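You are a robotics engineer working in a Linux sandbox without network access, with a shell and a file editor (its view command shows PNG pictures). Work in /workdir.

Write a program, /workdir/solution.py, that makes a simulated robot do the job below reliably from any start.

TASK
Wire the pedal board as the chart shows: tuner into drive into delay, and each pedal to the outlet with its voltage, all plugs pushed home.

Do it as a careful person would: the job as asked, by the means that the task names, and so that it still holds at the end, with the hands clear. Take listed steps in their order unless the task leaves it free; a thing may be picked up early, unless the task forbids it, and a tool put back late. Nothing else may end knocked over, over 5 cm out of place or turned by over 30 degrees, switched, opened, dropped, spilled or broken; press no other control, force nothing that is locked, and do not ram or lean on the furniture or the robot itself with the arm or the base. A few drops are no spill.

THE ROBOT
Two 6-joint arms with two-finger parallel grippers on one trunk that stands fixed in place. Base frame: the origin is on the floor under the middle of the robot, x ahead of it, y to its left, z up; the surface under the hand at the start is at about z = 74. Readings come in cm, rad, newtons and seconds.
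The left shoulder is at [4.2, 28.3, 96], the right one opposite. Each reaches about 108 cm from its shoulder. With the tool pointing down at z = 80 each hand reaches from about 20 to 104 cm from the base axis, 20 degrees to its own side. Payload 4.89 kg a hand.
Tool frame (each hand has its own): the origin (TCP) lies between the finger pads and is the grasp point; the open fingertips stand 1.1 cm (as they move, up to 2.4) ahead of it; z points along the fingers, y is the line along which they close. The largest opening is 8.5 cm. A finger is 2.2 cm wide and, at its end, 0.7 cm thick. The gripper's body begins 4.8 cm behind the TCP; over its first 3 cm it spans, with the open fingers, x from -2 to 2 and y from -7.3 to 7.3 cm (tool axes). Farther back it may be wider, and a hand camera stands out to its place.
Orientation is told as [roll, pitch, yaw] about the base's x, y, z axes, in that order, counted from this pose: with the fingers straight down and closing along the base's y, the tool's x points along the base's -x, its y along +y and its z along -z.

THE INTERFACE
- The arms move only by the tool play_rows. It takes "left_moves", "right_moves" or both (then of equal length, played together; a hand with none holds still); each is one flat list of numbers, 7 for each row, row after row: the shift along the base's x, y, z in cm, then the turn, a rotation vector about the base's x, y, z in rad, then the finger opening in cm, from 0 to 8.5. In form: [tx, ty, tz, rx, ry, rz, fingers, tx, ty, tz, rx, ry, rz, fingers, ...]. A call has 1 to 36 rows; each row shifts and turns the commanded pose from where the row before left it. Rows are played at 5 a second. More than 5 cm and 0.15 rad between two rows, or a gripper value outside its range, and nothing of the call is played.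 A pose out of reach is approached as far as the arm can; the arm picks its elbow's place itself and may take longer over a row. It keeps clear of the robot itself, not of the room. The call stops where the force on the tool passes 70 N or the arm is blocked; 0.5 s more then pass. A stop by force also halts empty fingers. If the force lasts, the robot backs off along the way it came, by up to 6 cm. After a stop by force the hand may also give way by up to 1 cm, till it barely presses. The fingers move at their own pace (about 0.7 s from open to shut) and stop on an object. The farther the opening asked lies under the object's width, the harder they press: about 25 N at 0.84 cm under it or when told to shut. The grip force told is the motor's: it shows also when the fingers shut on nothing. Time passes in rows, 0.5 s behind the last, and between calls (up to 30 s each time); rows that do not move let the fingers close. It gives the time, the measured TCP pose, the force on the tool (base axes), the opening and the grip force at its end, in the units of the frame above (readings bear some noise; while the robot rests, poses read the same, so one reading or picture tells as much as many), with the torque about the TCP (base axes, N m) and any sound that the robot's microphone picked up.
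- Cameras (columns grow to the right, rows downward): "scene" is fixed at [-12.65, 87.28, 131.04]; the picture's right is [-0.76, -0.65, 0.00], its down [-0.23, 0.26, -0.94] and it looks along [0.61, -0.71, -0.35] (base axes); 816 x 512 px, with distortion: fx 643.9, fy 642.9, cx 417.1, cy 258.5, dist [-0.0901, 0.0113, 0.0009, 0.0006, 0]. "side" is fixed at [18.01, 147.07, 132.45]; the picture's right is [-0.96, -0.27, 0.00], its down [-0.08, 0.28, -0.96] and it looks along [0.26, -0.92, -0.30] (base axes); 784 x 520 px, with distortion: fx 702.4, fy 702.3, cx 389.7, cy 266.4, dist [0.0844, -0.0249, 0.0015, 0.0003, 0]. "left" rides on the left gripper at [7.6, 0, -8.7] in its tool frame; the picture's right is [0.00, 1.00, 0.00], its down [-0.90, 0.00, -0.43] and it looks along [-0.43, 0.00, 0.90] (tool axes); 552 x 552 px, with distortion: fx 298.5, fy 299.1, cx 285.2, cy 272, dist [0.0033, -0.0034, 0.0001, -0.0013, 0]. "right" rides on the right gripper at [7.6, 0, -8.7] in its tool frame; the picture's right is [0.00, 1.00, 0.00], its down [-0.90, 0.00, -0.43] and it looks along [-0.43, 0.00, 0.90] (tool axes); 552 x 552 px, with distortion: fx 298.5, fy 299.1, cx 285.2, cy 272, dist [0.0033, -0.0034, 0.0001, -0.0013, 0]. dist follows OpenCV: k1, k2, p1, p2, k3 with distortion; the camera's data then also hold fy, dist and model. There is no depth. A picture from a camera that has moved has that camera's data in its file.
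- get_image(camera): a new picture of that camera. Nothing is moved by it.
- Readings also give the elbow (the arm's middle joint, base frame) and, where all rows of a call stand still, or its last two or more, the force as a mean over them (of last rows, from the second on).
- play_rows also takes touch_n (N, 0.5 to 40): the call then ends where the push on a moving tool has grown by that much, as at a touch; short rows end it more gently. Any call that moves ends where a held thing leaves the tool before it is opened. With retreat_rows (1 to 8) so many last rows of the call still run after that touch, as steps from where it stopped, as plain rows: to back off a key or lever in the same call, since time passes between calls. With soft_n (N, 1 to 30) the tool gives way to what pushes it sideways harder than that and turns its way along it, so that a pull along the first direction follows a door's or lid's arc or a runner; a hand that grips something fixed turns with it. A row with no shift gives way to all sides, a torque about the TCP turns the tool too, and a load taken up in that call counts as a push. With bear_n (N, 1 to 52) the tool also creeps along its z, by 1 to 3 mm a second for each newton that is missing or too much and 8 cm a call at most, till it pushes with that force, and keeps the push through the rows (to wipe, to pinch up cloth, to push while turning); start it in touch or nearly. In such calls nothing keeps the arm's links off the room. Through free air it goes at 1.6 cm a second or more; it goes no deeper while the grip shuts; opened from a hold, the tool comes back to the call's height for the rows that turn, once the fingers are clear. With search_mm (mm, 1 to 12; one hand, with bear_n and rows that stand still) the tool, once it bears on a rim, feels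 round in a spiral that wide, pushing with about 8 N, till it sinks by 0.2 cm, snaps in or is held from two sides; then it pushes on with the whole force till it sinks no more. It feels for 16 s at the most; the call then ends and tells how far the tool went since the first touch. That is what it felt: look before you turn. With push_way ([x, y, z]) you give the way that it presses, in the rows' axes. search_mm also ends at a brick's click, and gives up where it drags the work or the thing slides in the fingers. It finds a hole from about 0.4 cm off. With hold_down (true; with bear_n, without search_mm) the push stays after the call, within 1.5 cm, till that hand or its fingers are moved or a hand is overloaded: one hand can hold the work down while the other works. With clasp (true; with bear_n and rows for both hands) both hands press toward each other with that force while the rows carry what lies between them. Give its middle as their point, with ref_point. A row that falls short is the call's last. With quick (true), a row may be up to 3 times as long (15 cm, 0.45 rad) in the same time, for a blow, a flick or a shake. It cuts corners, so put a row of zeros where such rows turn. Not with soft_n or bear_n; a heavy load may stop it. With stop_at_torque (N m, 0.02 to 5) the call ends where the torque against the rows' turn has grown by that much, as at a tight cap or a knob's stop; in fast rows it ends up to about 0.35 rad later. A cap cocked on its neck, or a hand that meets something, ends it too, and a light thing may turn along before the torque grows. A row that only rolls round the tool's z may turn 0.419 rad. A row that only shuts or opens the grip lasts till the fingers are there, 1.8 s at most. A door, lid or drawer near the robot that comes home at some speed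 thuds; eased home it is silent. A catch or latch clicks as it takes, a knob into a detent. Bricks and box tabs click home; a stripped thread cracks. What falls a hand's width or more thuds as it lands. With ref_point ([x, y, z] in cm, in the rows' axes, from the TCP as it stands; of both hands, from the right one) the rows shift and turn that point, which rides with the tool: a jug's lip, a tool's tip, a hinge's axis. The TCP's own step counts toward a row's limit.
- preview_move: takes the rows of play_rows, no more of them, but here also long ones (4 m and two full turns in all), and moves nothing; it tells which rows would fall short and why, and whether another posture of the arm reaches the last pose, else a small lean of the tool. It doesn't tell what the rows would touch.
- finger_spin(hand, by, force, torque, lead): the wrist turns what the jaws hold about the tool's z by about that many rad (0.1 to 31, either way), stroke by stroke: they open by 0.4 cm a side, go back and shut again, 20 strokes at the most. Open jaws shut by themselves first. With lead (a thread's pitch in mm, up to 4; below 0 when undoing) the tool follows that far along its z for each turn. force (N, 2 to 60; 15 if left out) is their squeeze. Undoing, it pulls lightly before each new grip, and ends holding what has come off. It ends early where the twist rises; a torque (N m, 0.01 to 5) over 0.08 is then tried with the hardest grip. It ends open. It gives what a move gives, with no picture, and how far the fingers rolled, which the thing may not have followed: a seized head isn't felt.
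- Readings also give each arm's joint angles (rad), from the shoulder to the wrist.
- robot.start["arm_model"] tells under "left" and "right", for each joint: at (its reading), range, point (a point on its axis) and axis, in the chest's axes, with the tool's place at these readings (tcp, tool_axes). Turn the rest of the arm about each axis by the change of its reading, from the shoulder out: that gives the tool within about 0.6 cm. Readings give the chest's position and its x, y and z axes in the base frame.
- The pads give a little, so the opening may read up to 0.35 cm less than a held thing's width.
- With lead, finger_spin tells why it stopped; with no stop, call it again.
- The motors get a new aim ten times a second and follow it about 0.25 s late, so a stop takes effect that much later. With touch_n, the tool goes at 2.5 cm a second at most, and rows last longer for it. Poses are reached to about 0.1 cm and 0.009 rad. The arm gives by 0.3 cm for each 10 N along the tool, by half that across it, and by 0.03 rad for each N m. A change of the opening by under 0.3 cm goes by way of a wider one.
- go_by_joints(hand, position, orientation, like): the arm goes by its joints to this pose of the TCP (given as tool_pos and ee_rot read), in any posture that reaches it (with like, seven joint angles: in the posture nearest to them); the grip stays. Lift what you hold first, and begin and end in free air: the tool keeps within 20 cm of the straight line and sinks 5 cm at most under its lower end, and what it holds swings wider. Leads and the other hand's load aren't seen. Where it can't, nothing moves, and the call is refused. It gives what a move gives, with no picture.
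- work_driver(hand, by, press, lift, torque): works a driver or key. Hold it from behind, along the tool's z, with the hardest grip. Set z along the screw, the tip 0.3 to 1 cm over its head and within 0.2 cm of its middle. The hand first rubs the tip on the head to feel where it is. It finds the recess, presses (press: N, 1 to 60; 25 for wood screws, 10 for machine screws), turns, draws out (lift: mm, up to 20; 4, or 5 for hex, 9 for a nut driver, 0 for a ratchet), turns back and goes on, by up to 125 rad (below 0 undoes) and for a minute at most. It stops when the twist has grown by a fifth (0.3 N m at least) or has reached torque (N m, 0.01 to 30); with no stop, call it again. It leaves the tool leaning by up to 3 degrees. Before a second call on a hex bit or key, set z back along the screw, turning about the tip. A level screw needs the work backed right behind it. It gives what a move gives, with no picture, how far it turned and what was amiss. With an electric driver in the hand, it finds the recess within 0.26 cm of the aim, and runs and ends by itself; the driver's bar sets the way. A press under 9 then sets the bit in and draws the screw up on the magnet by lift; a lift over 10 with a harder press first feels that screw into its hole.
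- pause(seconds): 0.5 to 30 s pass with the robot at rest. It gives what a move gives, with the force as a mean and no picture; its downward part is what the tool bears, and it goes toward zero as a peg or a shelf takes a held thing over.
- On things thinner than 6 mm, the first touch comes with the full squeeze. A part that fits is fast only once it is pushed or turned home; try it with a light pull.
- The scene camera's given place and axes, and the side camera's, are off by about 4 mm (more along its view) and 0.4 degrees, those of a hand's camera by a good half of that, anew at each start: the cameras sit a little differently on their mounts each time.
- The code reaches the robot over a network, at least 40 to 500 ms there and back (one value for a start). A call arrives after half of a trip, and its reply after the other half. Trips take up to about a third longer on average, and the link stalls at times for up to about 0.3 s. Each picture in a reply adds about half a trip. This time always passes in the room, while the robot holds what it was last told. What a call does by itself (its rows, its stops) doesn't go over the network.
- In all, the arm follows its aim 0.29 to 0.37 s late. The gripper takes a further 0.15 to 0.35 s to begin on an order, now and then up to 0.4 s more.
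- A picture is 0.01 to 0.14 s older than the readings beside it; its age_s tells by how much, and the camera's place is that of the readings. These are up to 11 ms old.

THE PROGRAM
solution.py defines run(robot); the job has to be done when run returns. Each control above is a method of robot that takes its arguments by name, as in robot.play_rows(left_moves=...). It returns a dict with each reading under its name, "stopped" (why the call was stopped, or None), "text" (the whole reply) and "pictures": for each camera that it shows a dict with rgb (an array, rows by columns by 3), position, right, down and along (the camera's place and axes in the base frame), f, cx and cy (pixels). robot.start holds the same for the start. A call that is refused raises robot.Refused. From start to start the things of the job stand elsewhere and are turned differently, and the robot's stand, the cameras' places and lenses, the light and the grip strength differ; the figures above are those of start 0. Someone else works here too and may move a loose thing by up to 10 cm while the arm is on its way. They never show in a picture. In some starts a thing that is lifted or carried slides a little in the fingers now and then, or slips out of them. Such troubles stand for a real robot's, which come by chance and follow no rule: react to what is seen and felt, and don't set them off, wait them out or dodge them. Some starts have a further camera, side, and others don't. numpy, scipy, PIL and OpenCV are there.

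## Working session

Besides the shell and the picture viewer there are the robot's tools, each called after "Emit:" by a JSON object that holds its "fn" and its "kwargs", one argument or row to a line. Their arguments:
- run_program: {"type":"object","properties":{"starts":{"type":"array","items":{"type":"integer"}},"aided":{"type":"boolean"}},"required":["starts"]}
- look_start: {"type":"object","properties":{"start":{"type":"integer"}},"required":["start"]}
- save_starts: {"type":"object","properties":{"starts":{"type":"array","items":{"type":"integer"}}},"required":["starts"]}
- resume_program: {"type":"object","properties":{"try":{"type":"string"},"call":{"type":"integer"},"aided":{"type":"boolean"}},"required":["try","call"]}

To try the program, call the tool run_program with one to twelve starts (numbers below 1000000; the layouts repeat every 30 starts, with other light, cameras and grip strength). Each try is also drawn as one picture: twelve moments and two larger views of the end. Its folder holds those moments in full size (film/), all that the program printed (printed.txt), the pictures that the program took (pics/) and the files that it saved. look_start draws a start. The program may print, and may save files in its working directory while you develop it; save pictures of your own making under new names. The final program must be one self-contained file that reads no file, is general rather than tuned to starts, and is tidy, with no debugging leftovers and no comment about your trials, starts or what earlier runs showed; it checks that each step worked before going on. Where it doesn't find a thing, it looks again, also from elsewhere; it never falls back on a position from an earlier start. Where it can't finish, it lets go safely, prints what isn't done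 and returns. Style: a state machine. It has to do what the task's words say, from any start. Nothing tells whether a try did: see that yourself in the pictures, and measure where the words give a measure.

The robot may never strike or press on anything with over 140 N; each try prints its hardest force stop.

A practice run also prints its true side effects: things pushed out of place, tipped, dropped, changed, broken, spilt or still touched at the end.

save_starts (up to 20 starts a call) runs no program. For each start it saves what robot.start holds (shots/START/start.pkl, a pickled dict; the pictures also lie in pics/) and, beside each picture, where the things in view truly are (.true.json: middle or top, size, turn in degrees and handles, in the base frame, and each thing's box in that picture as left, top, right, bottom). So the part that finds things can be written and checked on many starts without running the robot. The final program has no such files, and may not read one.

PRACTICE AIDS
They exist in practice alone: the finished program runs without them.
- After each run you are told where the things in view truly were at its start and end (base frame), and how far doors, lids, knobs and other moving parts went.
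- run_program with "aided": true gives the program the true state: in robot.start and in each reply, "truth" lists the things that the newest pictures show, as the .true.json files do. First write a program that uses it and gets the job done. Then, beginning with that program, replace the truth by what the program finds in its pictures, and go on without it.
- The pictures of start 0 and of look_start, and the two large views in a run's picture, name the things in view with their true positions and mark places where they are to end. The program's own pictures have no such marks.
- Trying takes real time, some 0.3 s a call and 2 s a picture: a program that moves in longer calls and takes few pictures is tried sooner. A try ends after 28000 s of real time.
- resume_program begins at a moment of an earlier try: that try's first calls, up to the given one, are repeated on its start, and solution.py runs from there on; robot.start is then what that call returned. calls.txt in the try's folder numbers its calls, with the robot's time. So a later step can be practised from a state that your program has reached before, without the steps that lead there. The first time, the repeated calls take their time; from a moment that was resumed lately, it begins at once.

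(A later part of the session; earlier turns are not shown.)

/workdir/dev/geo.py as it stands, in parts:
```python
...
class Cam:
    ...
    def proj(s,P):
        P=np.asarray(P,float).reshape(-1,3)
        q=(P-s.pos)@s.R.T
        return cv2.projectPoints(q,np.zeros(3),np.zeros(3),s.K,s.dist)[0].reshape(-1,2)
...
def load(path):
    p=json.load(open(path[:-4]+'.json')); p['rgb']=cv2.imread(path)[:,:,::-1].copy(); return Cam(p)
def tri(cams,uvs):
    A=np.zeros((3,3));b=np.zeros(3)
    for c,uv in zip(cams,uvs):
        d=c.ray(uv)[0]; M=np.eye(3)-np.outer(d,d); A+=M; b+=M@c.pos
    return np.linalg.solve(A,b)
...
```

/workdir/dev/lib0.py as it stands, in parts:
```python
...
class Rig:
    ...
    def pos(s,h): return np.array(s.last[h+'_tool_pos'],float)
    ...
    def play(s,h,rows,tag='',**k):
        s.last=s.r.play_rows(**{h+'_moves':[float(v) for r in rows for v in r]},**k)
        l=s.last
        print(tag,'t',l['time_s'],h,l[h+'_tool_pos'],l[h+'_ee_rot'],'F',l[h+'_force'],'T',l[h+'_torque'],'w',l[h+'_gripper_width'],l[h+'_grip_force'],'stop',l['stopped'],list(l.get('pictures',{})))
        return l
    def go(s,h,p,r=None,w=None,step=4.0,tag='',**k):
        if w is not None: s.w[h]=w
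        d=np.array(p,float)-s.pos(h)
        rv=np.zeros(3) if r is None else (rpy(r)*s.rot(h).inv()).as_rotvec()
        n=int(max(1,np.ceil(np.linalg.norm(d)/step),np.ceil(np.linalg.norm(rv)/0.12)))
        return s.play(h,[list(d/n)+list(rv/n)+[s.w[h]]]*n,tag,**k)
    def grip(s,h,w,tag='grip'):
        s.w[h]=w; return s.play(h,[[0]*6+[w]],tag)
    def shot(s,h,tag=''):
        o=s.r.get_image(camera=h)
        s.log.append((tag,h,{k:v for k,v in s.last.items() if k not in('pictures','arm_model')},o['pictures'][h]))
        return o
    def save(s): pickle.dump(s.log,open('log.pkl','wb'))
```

View /workdir/dev/m1.png

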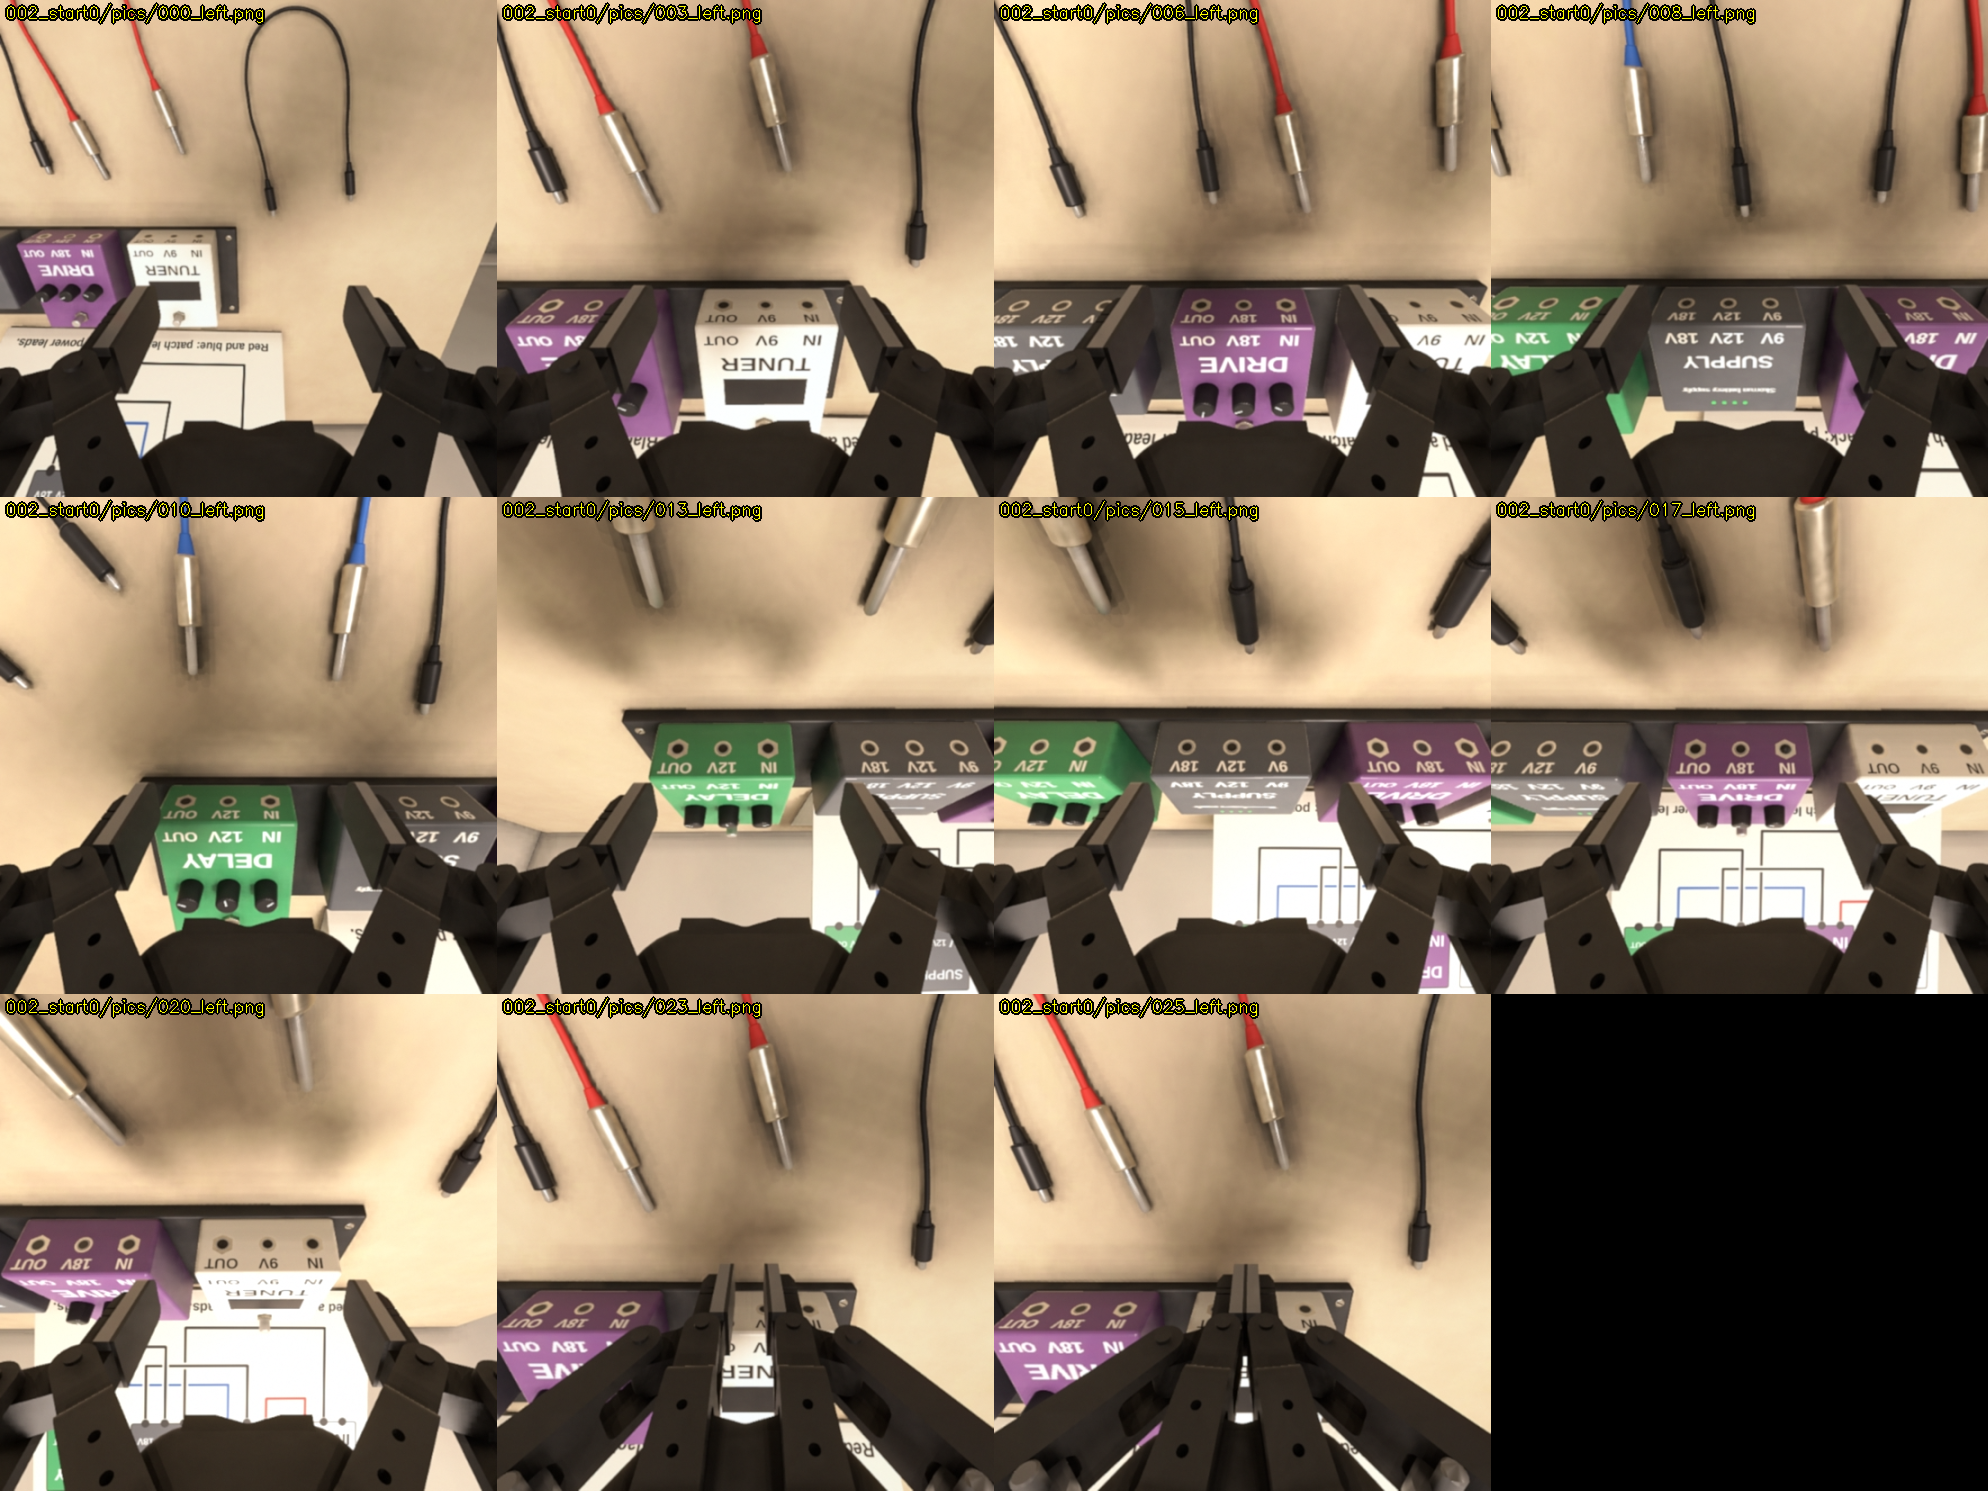

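```bash
cd /workdir/dev; python3 - <<'E'
from geo import *
R='../runs/002_start0/pics/'
def L(n): return load(R+f'{n:03d}_left.png')
s=1/0.9
# approx pixel positions from the montage
def px(x,y,c,r): return [(x-497*c)*s,(y-497*r)*s]
print(tri([L(3),L(20)],[px(807,304,1,0),px(313,1243,0,2)]))
print(tri([L(3),L(20)],[px(765,304,1,0),px(268,1243,0,2)]))
print(tri([L(3),L(20)],[px(723,304,1,0),px(222,1243,0,2)]))
for a,b in((1286,1785),(1243,1741),(1201,1695)): print(tri([L(6),L(17)],[px(a,304,2,0),px(b,748,3,1)]))
for a,b in((1770,1276),(1728,1231),(1686,1187)): print(tri([L(8),L(15)],[px(a,303,3,0),px(b,746,2,1)]))
for a,b in((270,768),(227,723),(185,678)): print(tri([L(10),L(13)],[px(a,801,0,1),px(b,748,1,1)]))
ims=[]
for n in (3,6,8,10,13,15,17,20):
    c=L(n)
    ys=np.arange(20,-36,-0.03); zs=np.arange(80.5,73.5,-0.03)
    Y,Z=np.meshgrid(ys,zs)
    uv=c.proj(np.c_[np.full(Y.size,72.7),Y.ravel(),Z.ravel()]).reshape(*Y.shape,2).astype(np.float32)
    ims.append(cv2.remap(c.rgb,uv[...,0],uv[...,1],cv2.INTER_CUBIC))
cv2.imwrite('m1.png',np.vstack(ims)[:,:,::-1])
E
```

```text
[71.32300857 13.66854175 77.41709653]
[71.33103718 10.72403405 77.40018297]
[71.33615027  7.74359032 77.3849426 ]
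[71.37887486  1.47336941 77.3887342 ]
[71.35254178 -1.47450136 77.41027053]
[71.33471484 -4.43786605 77.42470424]
[ 71.55004561 -11.30104295  77.2722177 ]
[ 71.54297496 -14.29552062  77.2833974 ]
[ 71.53996094 -17.2518751   77.29263036]
[ 71.41209263 -24.08043504  77.40437567]
[ 71.44622015 -27.07046298  77.37171861]
[ 71.48241211 -30.03960114  77.3370221 ]
```

View /workdir/dev/m1.png

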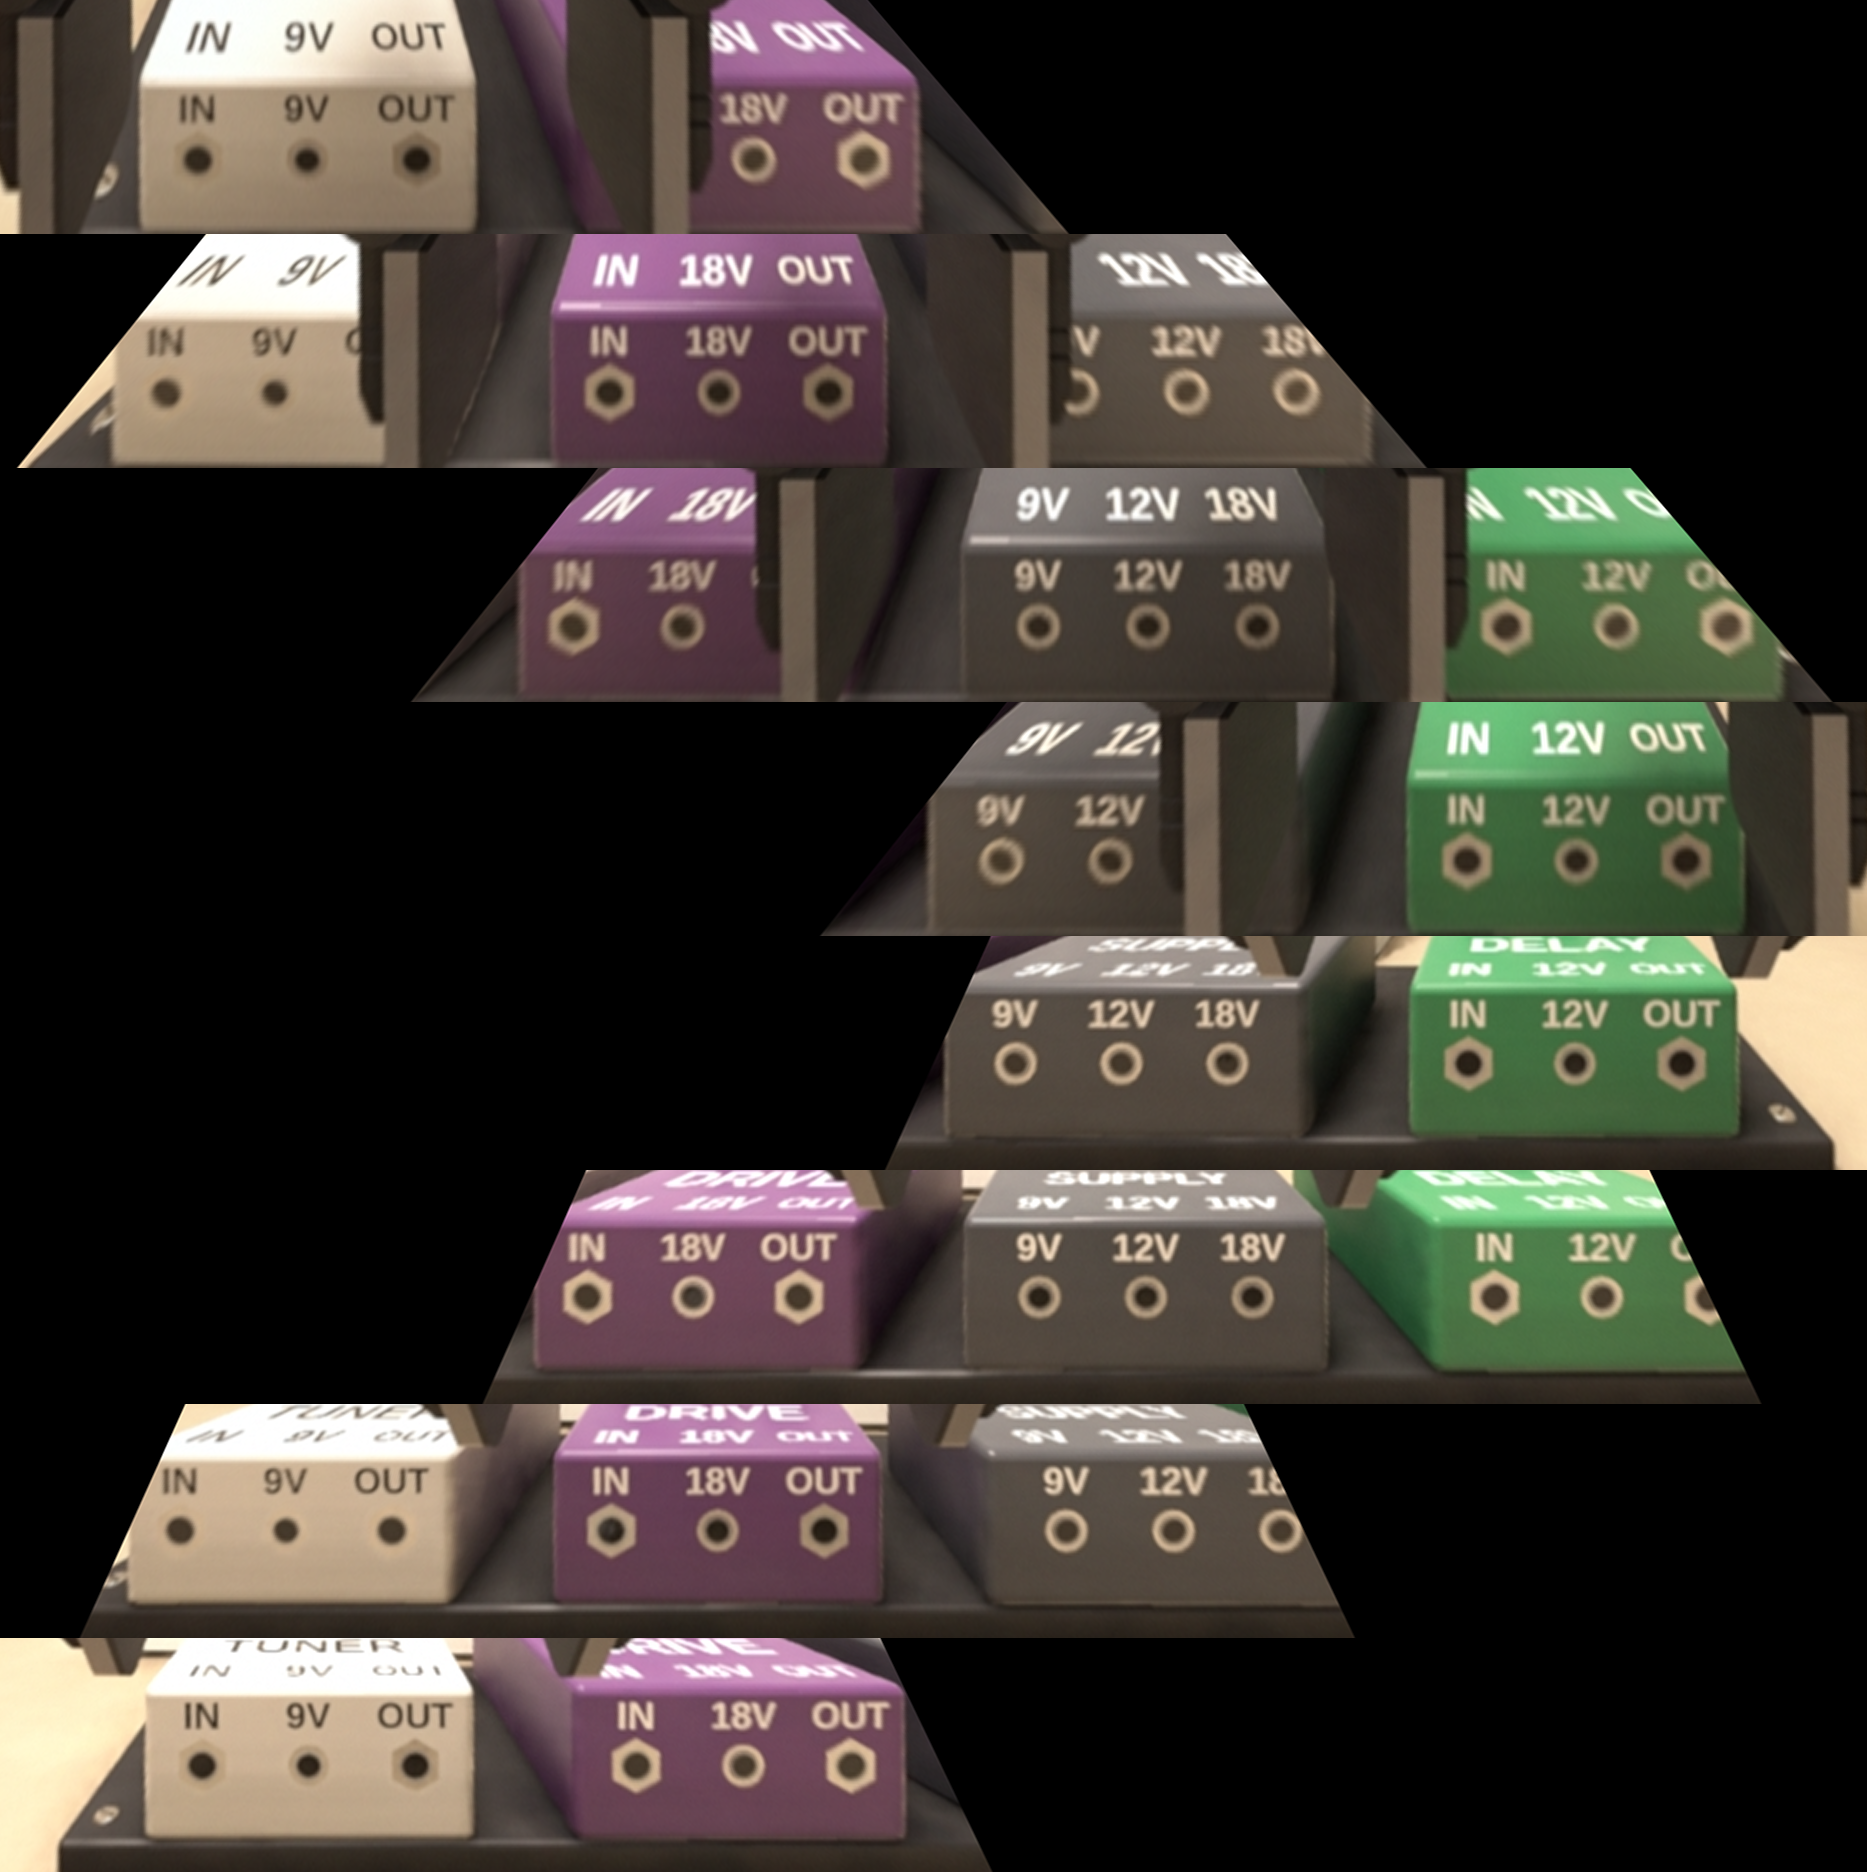

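```bash
cd /workdir/dev; cat > ba0.py <<'E'
from geo import *
from scipy.optimize import least_squares
from scipy.spatial.transform import Rotation as Rot
import sys
log=pickle.load(open('../runs/002_start0/log.pkl','rb'))
S=np.array([[71.35,c+d,77.4] for c in(10.72,-1.47,-14.3,-27.07) for d in(3,0,-3)])
def hole(c,P):
    res=0.025; g=np.arange(-1.2,1.2+1e-6,res)
    Y,Z=np.meshgrid(g,g)
    W=P+np.c_[np.zeros(Y.size),Y.ravel(),Z.ravel()]
    uv=c.proj(W).reshape(*Y.shape,2).astype(np.float32)
    if uv.min()<1 or uv.max()>550: return None
    im=cv2.remap(c.rgb,uv[...,0],uv[...,1],cv2.INTER_CUBIC).astype(np.float32).mean(2)
    k=np.arange(-22,23)*res; r=np.hypot(*np.meshgrid(k,k))
    T=np.clip((r-0.33)/0.1,-1,1).astype(np.float32); M=(r<0.5).astype(np.float32)
    s=cv2.matchTemplate(im,T,cv2.TM_CCOEFF_NORMED,mask=M)
    i,j=np.unravel_index(np.argmax(s),s.shape)
    if s[i,j]<0.85 or min(i,j)==0 or max(i,j)==s.shape[0]-1: return None
    di=0.5*(s[i-1,j]-s[i+1,j])/(s[i-1,j]-2*s[i,j]+s[i+1,j]); dj=0.5*(s[i,j-1]-s[i,j+1])/(s[i,j-1]-2*s[i,j]+s[i,j+1])
    Q=P+np.array([0,g[0]+(j+22+dj)*res,g[0]+(i+22+di)*res])
    return c.proj(Q)[0],s[i,j]
obs=[];cams=[]
for n,(tag,h,rd,p) in enumerate(log):
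    if h!='left': continue
    c=Cam(p); cams.append(c)
    T=Rot.from_euler('xyz',rd['left_ee_rot']).as_matrix()@np.diag([-1,1,-1])
    print(np.round(T.T@(c.pos-rd['left_tool_pos']),3), np.round(Rot.from_matrix(c.R@T).as_rotvec(),4))
    for k,P in enumerate(S):
        o=hole(c,P)
        if o: obs.append((len(cams)-1,k,o[0],o[1]))
print(len(obs))
import copy
def res(x):
    P=x[6:].reshape(12,3); out=[]
    cs=[]
    for c in cams:
        d=copy.copy(c); d.pos=c.pos+c.R.T@x[:3]; d.R=Rot.from_rotvec(x[3:6]).as_matrix()@c.R; cs.append(d)
    for i,k,uv,_ in obs: out.append(cs[i].proj(P[k])[0]-uv)
    return np.r_[np.ravel(out)/0.3,x[:3]/0.2,x[3:6]/0.004]
r=least_squares(res,np.r_[np.zeros(6),S.ravel()])
print(r.x[:6]); print(r.x[6:].reshape(12,3).round(3))
C=np.linalg.inv(r.jac.T@r.jac); print(np.sqrt(np.diag(C))[:12])
for o,e in zip(obs,r.fun[:-6].reshape(-1,2)*0.3): print(o[0],o[1],round(float(o[3]),2),e.round(2))
E
python3 ba0.py
```

```text
[ 7.489  0.047 -8.692] [ 0.348   0.3508 -1.5433]
[ 7.507e+00 -4.000e-03 -8.695e+00] [ 0.3486  0.3524 -1.5429]
[ 7.485  0.013 -8.66 ] [ 0.3484  0.3502 -1.5431]
[ 7.45   0.084 -8.69 ] [ 0.3458  0.3497 -1.5429]
[ 7.511 -0.009 -8.624] [ 0.3497  0.35   -1.5428]
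[ 7.462  0.018 -8.624] [ 0.3488  0.3486 -1.5431]
[ 7.479e+00  5.000e-03 -8.668e+00] [ 0.3492  0.3483 -1.543 ]
[ 7.507e+00  7.000e-03 -8.673e+00] [ 0.3481  0.3493 -1.5411]
[ 7.49  0.04 -8.67] [ 0.3489  0.3497 -1.5424]
[ 7.516  0.04  -8.687] [ 0.3481  0.3497 -1.5444]
56
[ 0.08820056 -0.00761821 -0.19673136  0.00265534 -0.00338527  0.00027992]
[[ 71.529  13.879  77.381]
 [ 71.526  10.86   77.381]
 [ 71.513   7.86   77.393]
 [ 71.529   1.66   77.386]
 [ 71.529  -1.342  77.394]
 [ 71.509  -4.343  77.398]
 [ 71.528 -11.14   77.396]
 [ 71.522 -14.144  77.405]
 [ 71.546 -17.14   77.383]
 [ 71.52  -23.938  77.396]
 [ 71.521 -26.941  77.401]
 [ 71.533 -29.946  77.382]]
[0.19595733 0.04795035 0.01802456 0.00366913 0.00077845 0.00033115
 0.04657765 0.19688701 0.04488648 0.03398233 0.19724184 0.02714507]
0 0 0.98 [0.06 0.27]
0 1 0.99 [-0.19  0.35]
0 2 0.98 [-0.2   0.24]
0 4 0.98 [0.06 0.36]
0 5 0.96 [0.12 0.33]
1 1 0.99 [ 0.11 -0.07]
1 3 0.99 [ 0.14 -0.06]
1 4 0.99 [ 0.22 -0.11]
1 5 0.99 [ 0.09 -0.15]
1 7 0.98 [ 0.19 -0.08]
2 3 0.97 [-0.19 -0.03]
2 4 0.98 [-0.06 -0.07]
2 6 0.99 [-0.1  -0.07]
2 7 0.99 [-0.09 -0.09]
2 8 0.98 [0.08 0.04]
2 9 0.98 [0.2  0.02]
2 10 0.98 [0.26 0.01]
3 6 0.98 [-0.29 -0.  ]
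3 7 0.99 [-0.28 -0.01]
3 9 0.99 [-0.32 -0.11]
3 10 0.99 [-0.28 -0.09]
3 11 0.99 [-0.19 -0.03]
4 6 0.99 [0.33 0.15]
4 7 0.99 [0.33 0.25]
4 8 0.99 [0.02 0.04]
4 9 0.98 [0.2  0.11]
4 10 0.99 [0.16 0.08]
4 11 0.98 [ 0.18 -0.  ]
5 4 0.99 [ 0.02 -0.11]
5 5 0.96 [ 0.   -0.04]
5 6 0.99 [-0.14  0.04]
5 7 0.99 [-0.24  0.03]
5 8 0.99 [-0.09 -0.06]
5 9 0.96 [-0.09  0.04]
5 10 0.99 [-0.14  0.08]
6 1 0.99 [ 0.09 -0.27]
6 2 0.96 [ 0.16 -0.2 ]
6 3 0.97 [ 0.2  -0.06]
6 4 0.99 [ 0.   -0.21]
6 5 0.98 [-0.  -0.2]
6 6 0.99 [ 0.17 -0.02]
6 7 0.99 [0.09 0.04]
7 0 0.98 [0.32 0.03]
7 1 0.99 [-0.01 -0.01]
7 2 0.98 [ 0.03 -0.02]
7 3 0.97 [0.3  0.09]
7 4 0.99 [0.31 0.1 ]
7 5 0.96 [0.33 0.09]
8 0 0.93 [-0.37 -0.32]
8 3 0.97 [-0.36 -0.2 ]
8 4 0.99 [-0.45 -0.22]
8 5 0.96 [-0.46 -0.28]
9 0 0.98 [-0.01  0.07]
9 3 0.97 [-0.1   0.19]
9 4 0.99 [-0.1   0.12]
9 5 0.96 [-0.09  0.08]
```

```bash
cd /workdir/dev; cat > t1.py <<'E'
from geo import *
from scipy.spatial.transform import Rotation as Rot
log=pickle.load(open('../runs/002_start0/log.pkl','rb'))
x=np.array([ 0.088,-0.0076,-0.1967,0.00266,-0.00339,0.00028])
def C(n):
    c=Cam(log[n][3]); c.pos=c.pos+c.R.T@x[:3]; c.R=Rot.from_rotvec(x[3:6]).as_matrix()@c.R; return c
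ims=[]
for n,(px,py,pz,yaw) in [(0,(59.0,11.4,74.7,17)),(1,(61.9,2.2,74.7,17)),(3,(59.3,-28.9,74.7,-2)),(1,(62.6,-3.5,74.6,6)),(2,(63.6,-13.1,74.6,6)),(5,(63.6,-13.1,74.6,6))]:
    c=C(n); a=np.radians(yaw); u=np.array([np.cos(a),np.sin(a),0]); v=np.array([-u[1],u[0],0])
    s=np.arange(-7,5,0.01); t=np.arange(1.3,-1.3,-0.01); Sg,Tg=np.meshgrid(s,t)
    P=np.array([px,py,pz])+Sg[...,None]*u+Tg[...,None]*v
    uv=c.proj(P.reshape(-1,3)).reshape(*Sg.shape,2).astype(np.float32)
    im=cv2.remap(c.rgb,uv[...,0],uv[...,1],cv2.INTER_CUBIC)
    for k in range(-7,5):
        cv2.line(im,(int((k+7)*100),0),(int((k+7)*100),25),(0,0,255),1); cv2.putText(im,str(k),(int((k+7)*100)+2,20),0,0.5,(0,0,255))
    ims.append(im)
cv2.imwrite('m1.png',np.vstack(ims)[:,:,::-1])
E
python3 t1.py
```

```text
(no output)
```

View /workdir/dev/m1.png

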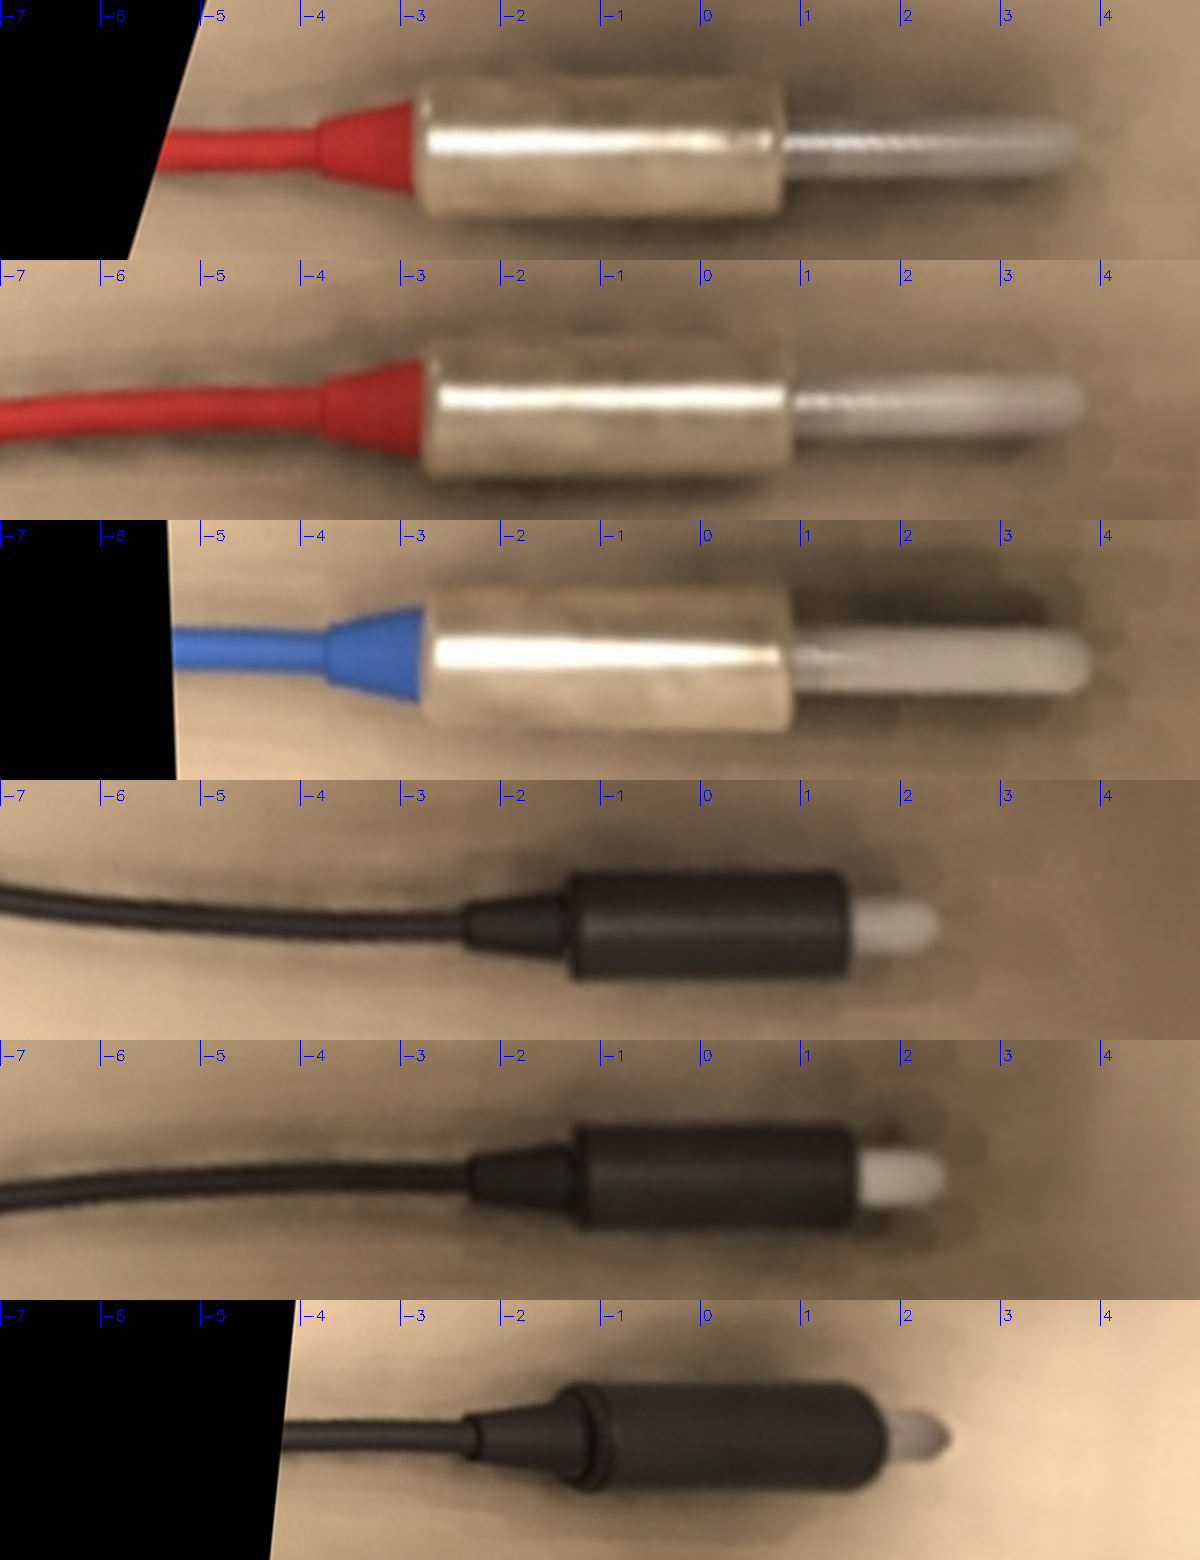

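```bash
cd /workdir; cat dev/lib0.py > solution.py; cat >> solution.py <<'E'
def plugs(o): return [t for t in o['truth'] if 'plug' in t['name']] if isinstance(o['truth'],list) else o['truth']
def run(robot):
    g=Rig(robot); h='left'
    print(robot.start['truth'])
    g.go('right',[50,-40,105],[0,0,0])
    for (px,py,yaw,off,tip,sy,depth) in [(61.9,2.2,17,-1.1,4.9,1.83,3.0),(62.6,-3.5,6,-0.15,2.55,-1.17,0.95)]:
        o=g.shot(h); print([(t['name'],t['centre'],t['yaw']) for t in plugs(o)])
        t=min(plugs(o),key=lambda t:np.hypot(t['centre'][0]-px,t['centre'][1]-py)); px,py=t['centre'][:2]; yaw=t['yaw']+90
        a=np.radians(yaw); p=np.array([px+off*np.cos(a),py+off*np.sin(a),0])
        g.go(h,p+[0,0,81],[0,0,a],w=2.8); g.shot(h)
        g.go(h,p+[0,0,77.2],[0,0,a]); 
        g.go(h,p+[0,0,75.9],[0,0,a],step=0.2,touch_n=4,tag='touch')
        g.go(h,p+[0,0,76.55],[0,0,a]); g.shot(h)
        g.grip(h,0); g.shot(h)
        g.go(h,p+[0,0,80],[0,0,a]); g.shot(h)
        z=76.55+77.4-(74.68 if depth>2 else 74.55)
        g.go(h,[71.52-tip-0.6,sy,z],[0,0,0]); g.go(h,[71.52-tip-0.6,sy,z],[0,0,0]); o=g.shot(h); g.shot('side')
        print([(t['name'],t['centre'],t['yaw'],t['tilt']) for t in plugs(o)])
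        for i in range(int((depth+1.3)/0.25)):
            l=g.play(h,[[0.25,0,0,0,0,0,0]]+[[0]*7]*2,'push')
            if abs(l['left_force'][0])>30: break
        print(l['text'])
        o=g.shot(h); print([(t['name'],t['centre'],t['yaw'],t['tilt']) for t in plugs(o)])
        for i in range(6):
            l=g.play(h,[[-0.1,0,0,0,0,0,0]]+[[0]*7]*2,'pull')
            if l['left_force'][0]>3: break
        g.grip(h,2.2); g.shot(h)
        g.go(h,g.pos(h)+[0,0,5]); g.go(h,[62,0,88],[0,0,0],w=8.5); g.shot(h); g.shot('side')
    g.save()
E
```

```text
(no output)
```

Emit:
{"fn": "run_program", "kwargs": {
  "starts": [0],
  "aided": true
}}

```text
start 0: the program ran to its end; ended at 92 s after 83 calls; force stops 0; side effects: none; picture: runs/003_start0/film.png
truly, at the start (base frame, cm): red patch lead middle [49.1, 3.3, 74.3]; jack plug middle [59.0, 11.4, 74.7], turned -73.0 degrees; jack plug middle [61.9, 2.2, 74.7], turned -73.0 degrees; blue patch lead middle [47.7, -23.5, 74.3]; jack plug middle [59.8, -19.3, 74.7], turned -92.0 degrees; jack plug middle [59.3, -28.9, 74.7], turned -92.0 degrees; power lead middle [56.1, 24.9, 74.2]; power plug middle [65.8, 31.8, 74.6], turned -78.0 degrees; power plug middle [67.7, 22.4, 74.6], turned -78.0 degrees; power lead middle [52.3, -9.5, 74.2]; power plug middle [62.6, -3.5, 74.6], turned -84.0 degrees; power plug middle [63.6, -13.1, 74.6], turned -84.0 degrees; power lead middle [50.8, -44.8, 74.2]; power plug middle [56.4, -34.3, 74.6], turned -52.0 degrees; power plug middle [62.3, -41.9, 74.6], turned -52.0 degrees; wiring chart middle [98.2, 3.5, 87.3], turned -92.0 degrees
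truly, at the end (base frame, cm): red patch lead middle [54.8, 2.2, 75.1]; jack plug middle [59.1, 11.8, 74.7], turned -66.0 degrees; jack plug middle [70.7, 1.8, 77.4], turned -90.0 degrees; blue patch lead middle [47.7, -23.5, 74.3]; jack plug middle [59.8, -19.3, 74.7], turned -92.0 degrees; jack plug middle [59.3, -28.9, 74.7], turned -92.0 degrees; power lead middle [56.1, 24.9, 74.2]; power plug middle [65.8, 31.8, 74.6], turned -78.0 degrees; power plug middle [67.7, 22.4, 74.6], turned -78.0 degrees; power lead middle [56.5, -6.0, 75.1]; power plug middle [70.1, -1.2, 77.4], turned -90.0 degrees; power plug middle [63.7, -13.2, 74.6], turned -87.0 degrees; power lead middle [50.8, -44.8, 74.2]; power plug middle [56.4, -34.3, 74.6], turned -52.0 degrees; power plug middle [62.3, -41.9, 74.6], turned -52.0 degrees; wiring chart middle [98.2, 3.5, 87.3], turned -92.0 degrees
, 0.0] F [-19.9, 0.5, 3.5] T [-0.01, 0.3, 0.02] w 1.15 25.0 stop None []
time_s: 77.5
left_tool_pos: [69.98, -1.22, 79.36]
left_ee_rot: [0.002, 0.018, 0.0]
left_force: [-19.9, 0.5, 3.5]
left_mean force: [-19.53, 1.17, 3.65]
left_torque: [-0.01, 0.3, 0.02]
left_gripper_width: 1.15
left_grip_force: 25.0
left_joint angles: [0.419, 0.873, 0.0, 1.223, 2.079, 1.566, 0.419]
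left_elbow: [35.38, 28.35, 123.22]
right_tool_pos: [50.0, -39.99, 104.92]
right_ee_rot: [-0.002, -0.002, 0.0]
right_force: [-0.9, 0.5, 0.3]
right_mean force: [0.18, -0.05, 0.11]
right_torque: [0.02, 0.02, -0.03]
right_gripper_width: 8.52
right_grip_force: 0.0
right_joint angles: [-0.262, -0.147, 0.0, 1.948, 1.803, 1.573, -0.262]
right_elbow: [0.33, -39.83, 137.97]
left joints allow a turn about the tool's z of: [3.316, -2.618]
chest position: [-0.05, 0.0, 96.01]
chest axes: [[1.0, 0.0, 0.0005], [0.0, 1.0, 0.0], [-0.0005, 0.0, 1.0]]
[('jack plug', [59.1, 11.8, 74.7], -66.0, 90), ('jack plug', [70.7, 1.8, 77.4], -90.0, 91), ('jack plug', [59.8, -19.3, 74.7], -92.0, 90), ('jack plug', [59.3, -28.9, 74.7], -92.0, 90), ('power plug', [65.8, 31.8, 74.6], -78.0, 90), ('power plug', [67.7, 22.4, 74.6], -78.0, 90), ('power plug', [70.1, -1.2, 77.4], -90.0, 90), ('power plug', [63.7, -13.2, 74.6], -87.0, 90), ('power plug', [56.4, -34.3, 74.6], -52.0, 90), ('power plug', [62.3, -41.9, 74.6], -52.0, 90)]
pull t 79.2 left [69.97, -1.22, 79.35] [0.002, 0.014, 0.0] F [-16.1, 0.7, 2.1] T [0.04, 0.23, -0.01] w 1.15 25.2 stop None []
pull t 80.6 left [69.97, -1.22, 79.35] [0.002, 0.014, 0.0] F [-17.0, -0.4, 2.5] T [0.0, 0.24, 0.02] w 1.15 24.9 stop None []
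pull t 82.1 left [69.97, -1.22, 79.34] [0.0, 0.01, 0.0] F [-11.5, -1.5, 1.4] T [0.0, 0.24, -0.01] w 1.15 24.3 stop None []
pull t 83.5 left [69.97, -1.22, 79.34] [0.002, 0.009, 0.002] F [-11.0, 0.6, 0.8] T [-0.03, 0.23, 0.02] w 1.15 25.0 stop None []
pull t 84.9 left [69.96, -1.22, 79.33] [0.0, 0.007, 0.001] F [-6.7, -0.7, -0.2] T [-0.01, 0.15, 0.0] w 1.15 24.8 stop None []
pull t 86.3 left [69.95, -1.21, 79.33] [0.0, 0.003, 0.0] F [-2.5, -2.2, 0.4] T [-0.02, 0.05, -0.01] w 1.15 25.0 stop None []
grip t 87.8 left [70.04, -1.15, 79.35] [0.0, 0.003, 0.0] F [0.6, -0.3, -0.1] T [0.0, -0.01, -0.03] w 2.22 0.0 stop None []
 t 89.2 left [70.02, -1.18, 84.36] [0.0, 0.002, 0.002] F [-0.3, -0.4, 0.3] T [0.03, -0.04, -0.01] w 2.22 0.0 stop None []
 t 91.3 left [62.01, 0.05, 87.95] [0.002, -0.002, -0.005] F [1.0, 0.6, 0.3] T [-0.01, 0.01, -0.01] w 8.53 0.0 stop None []
```

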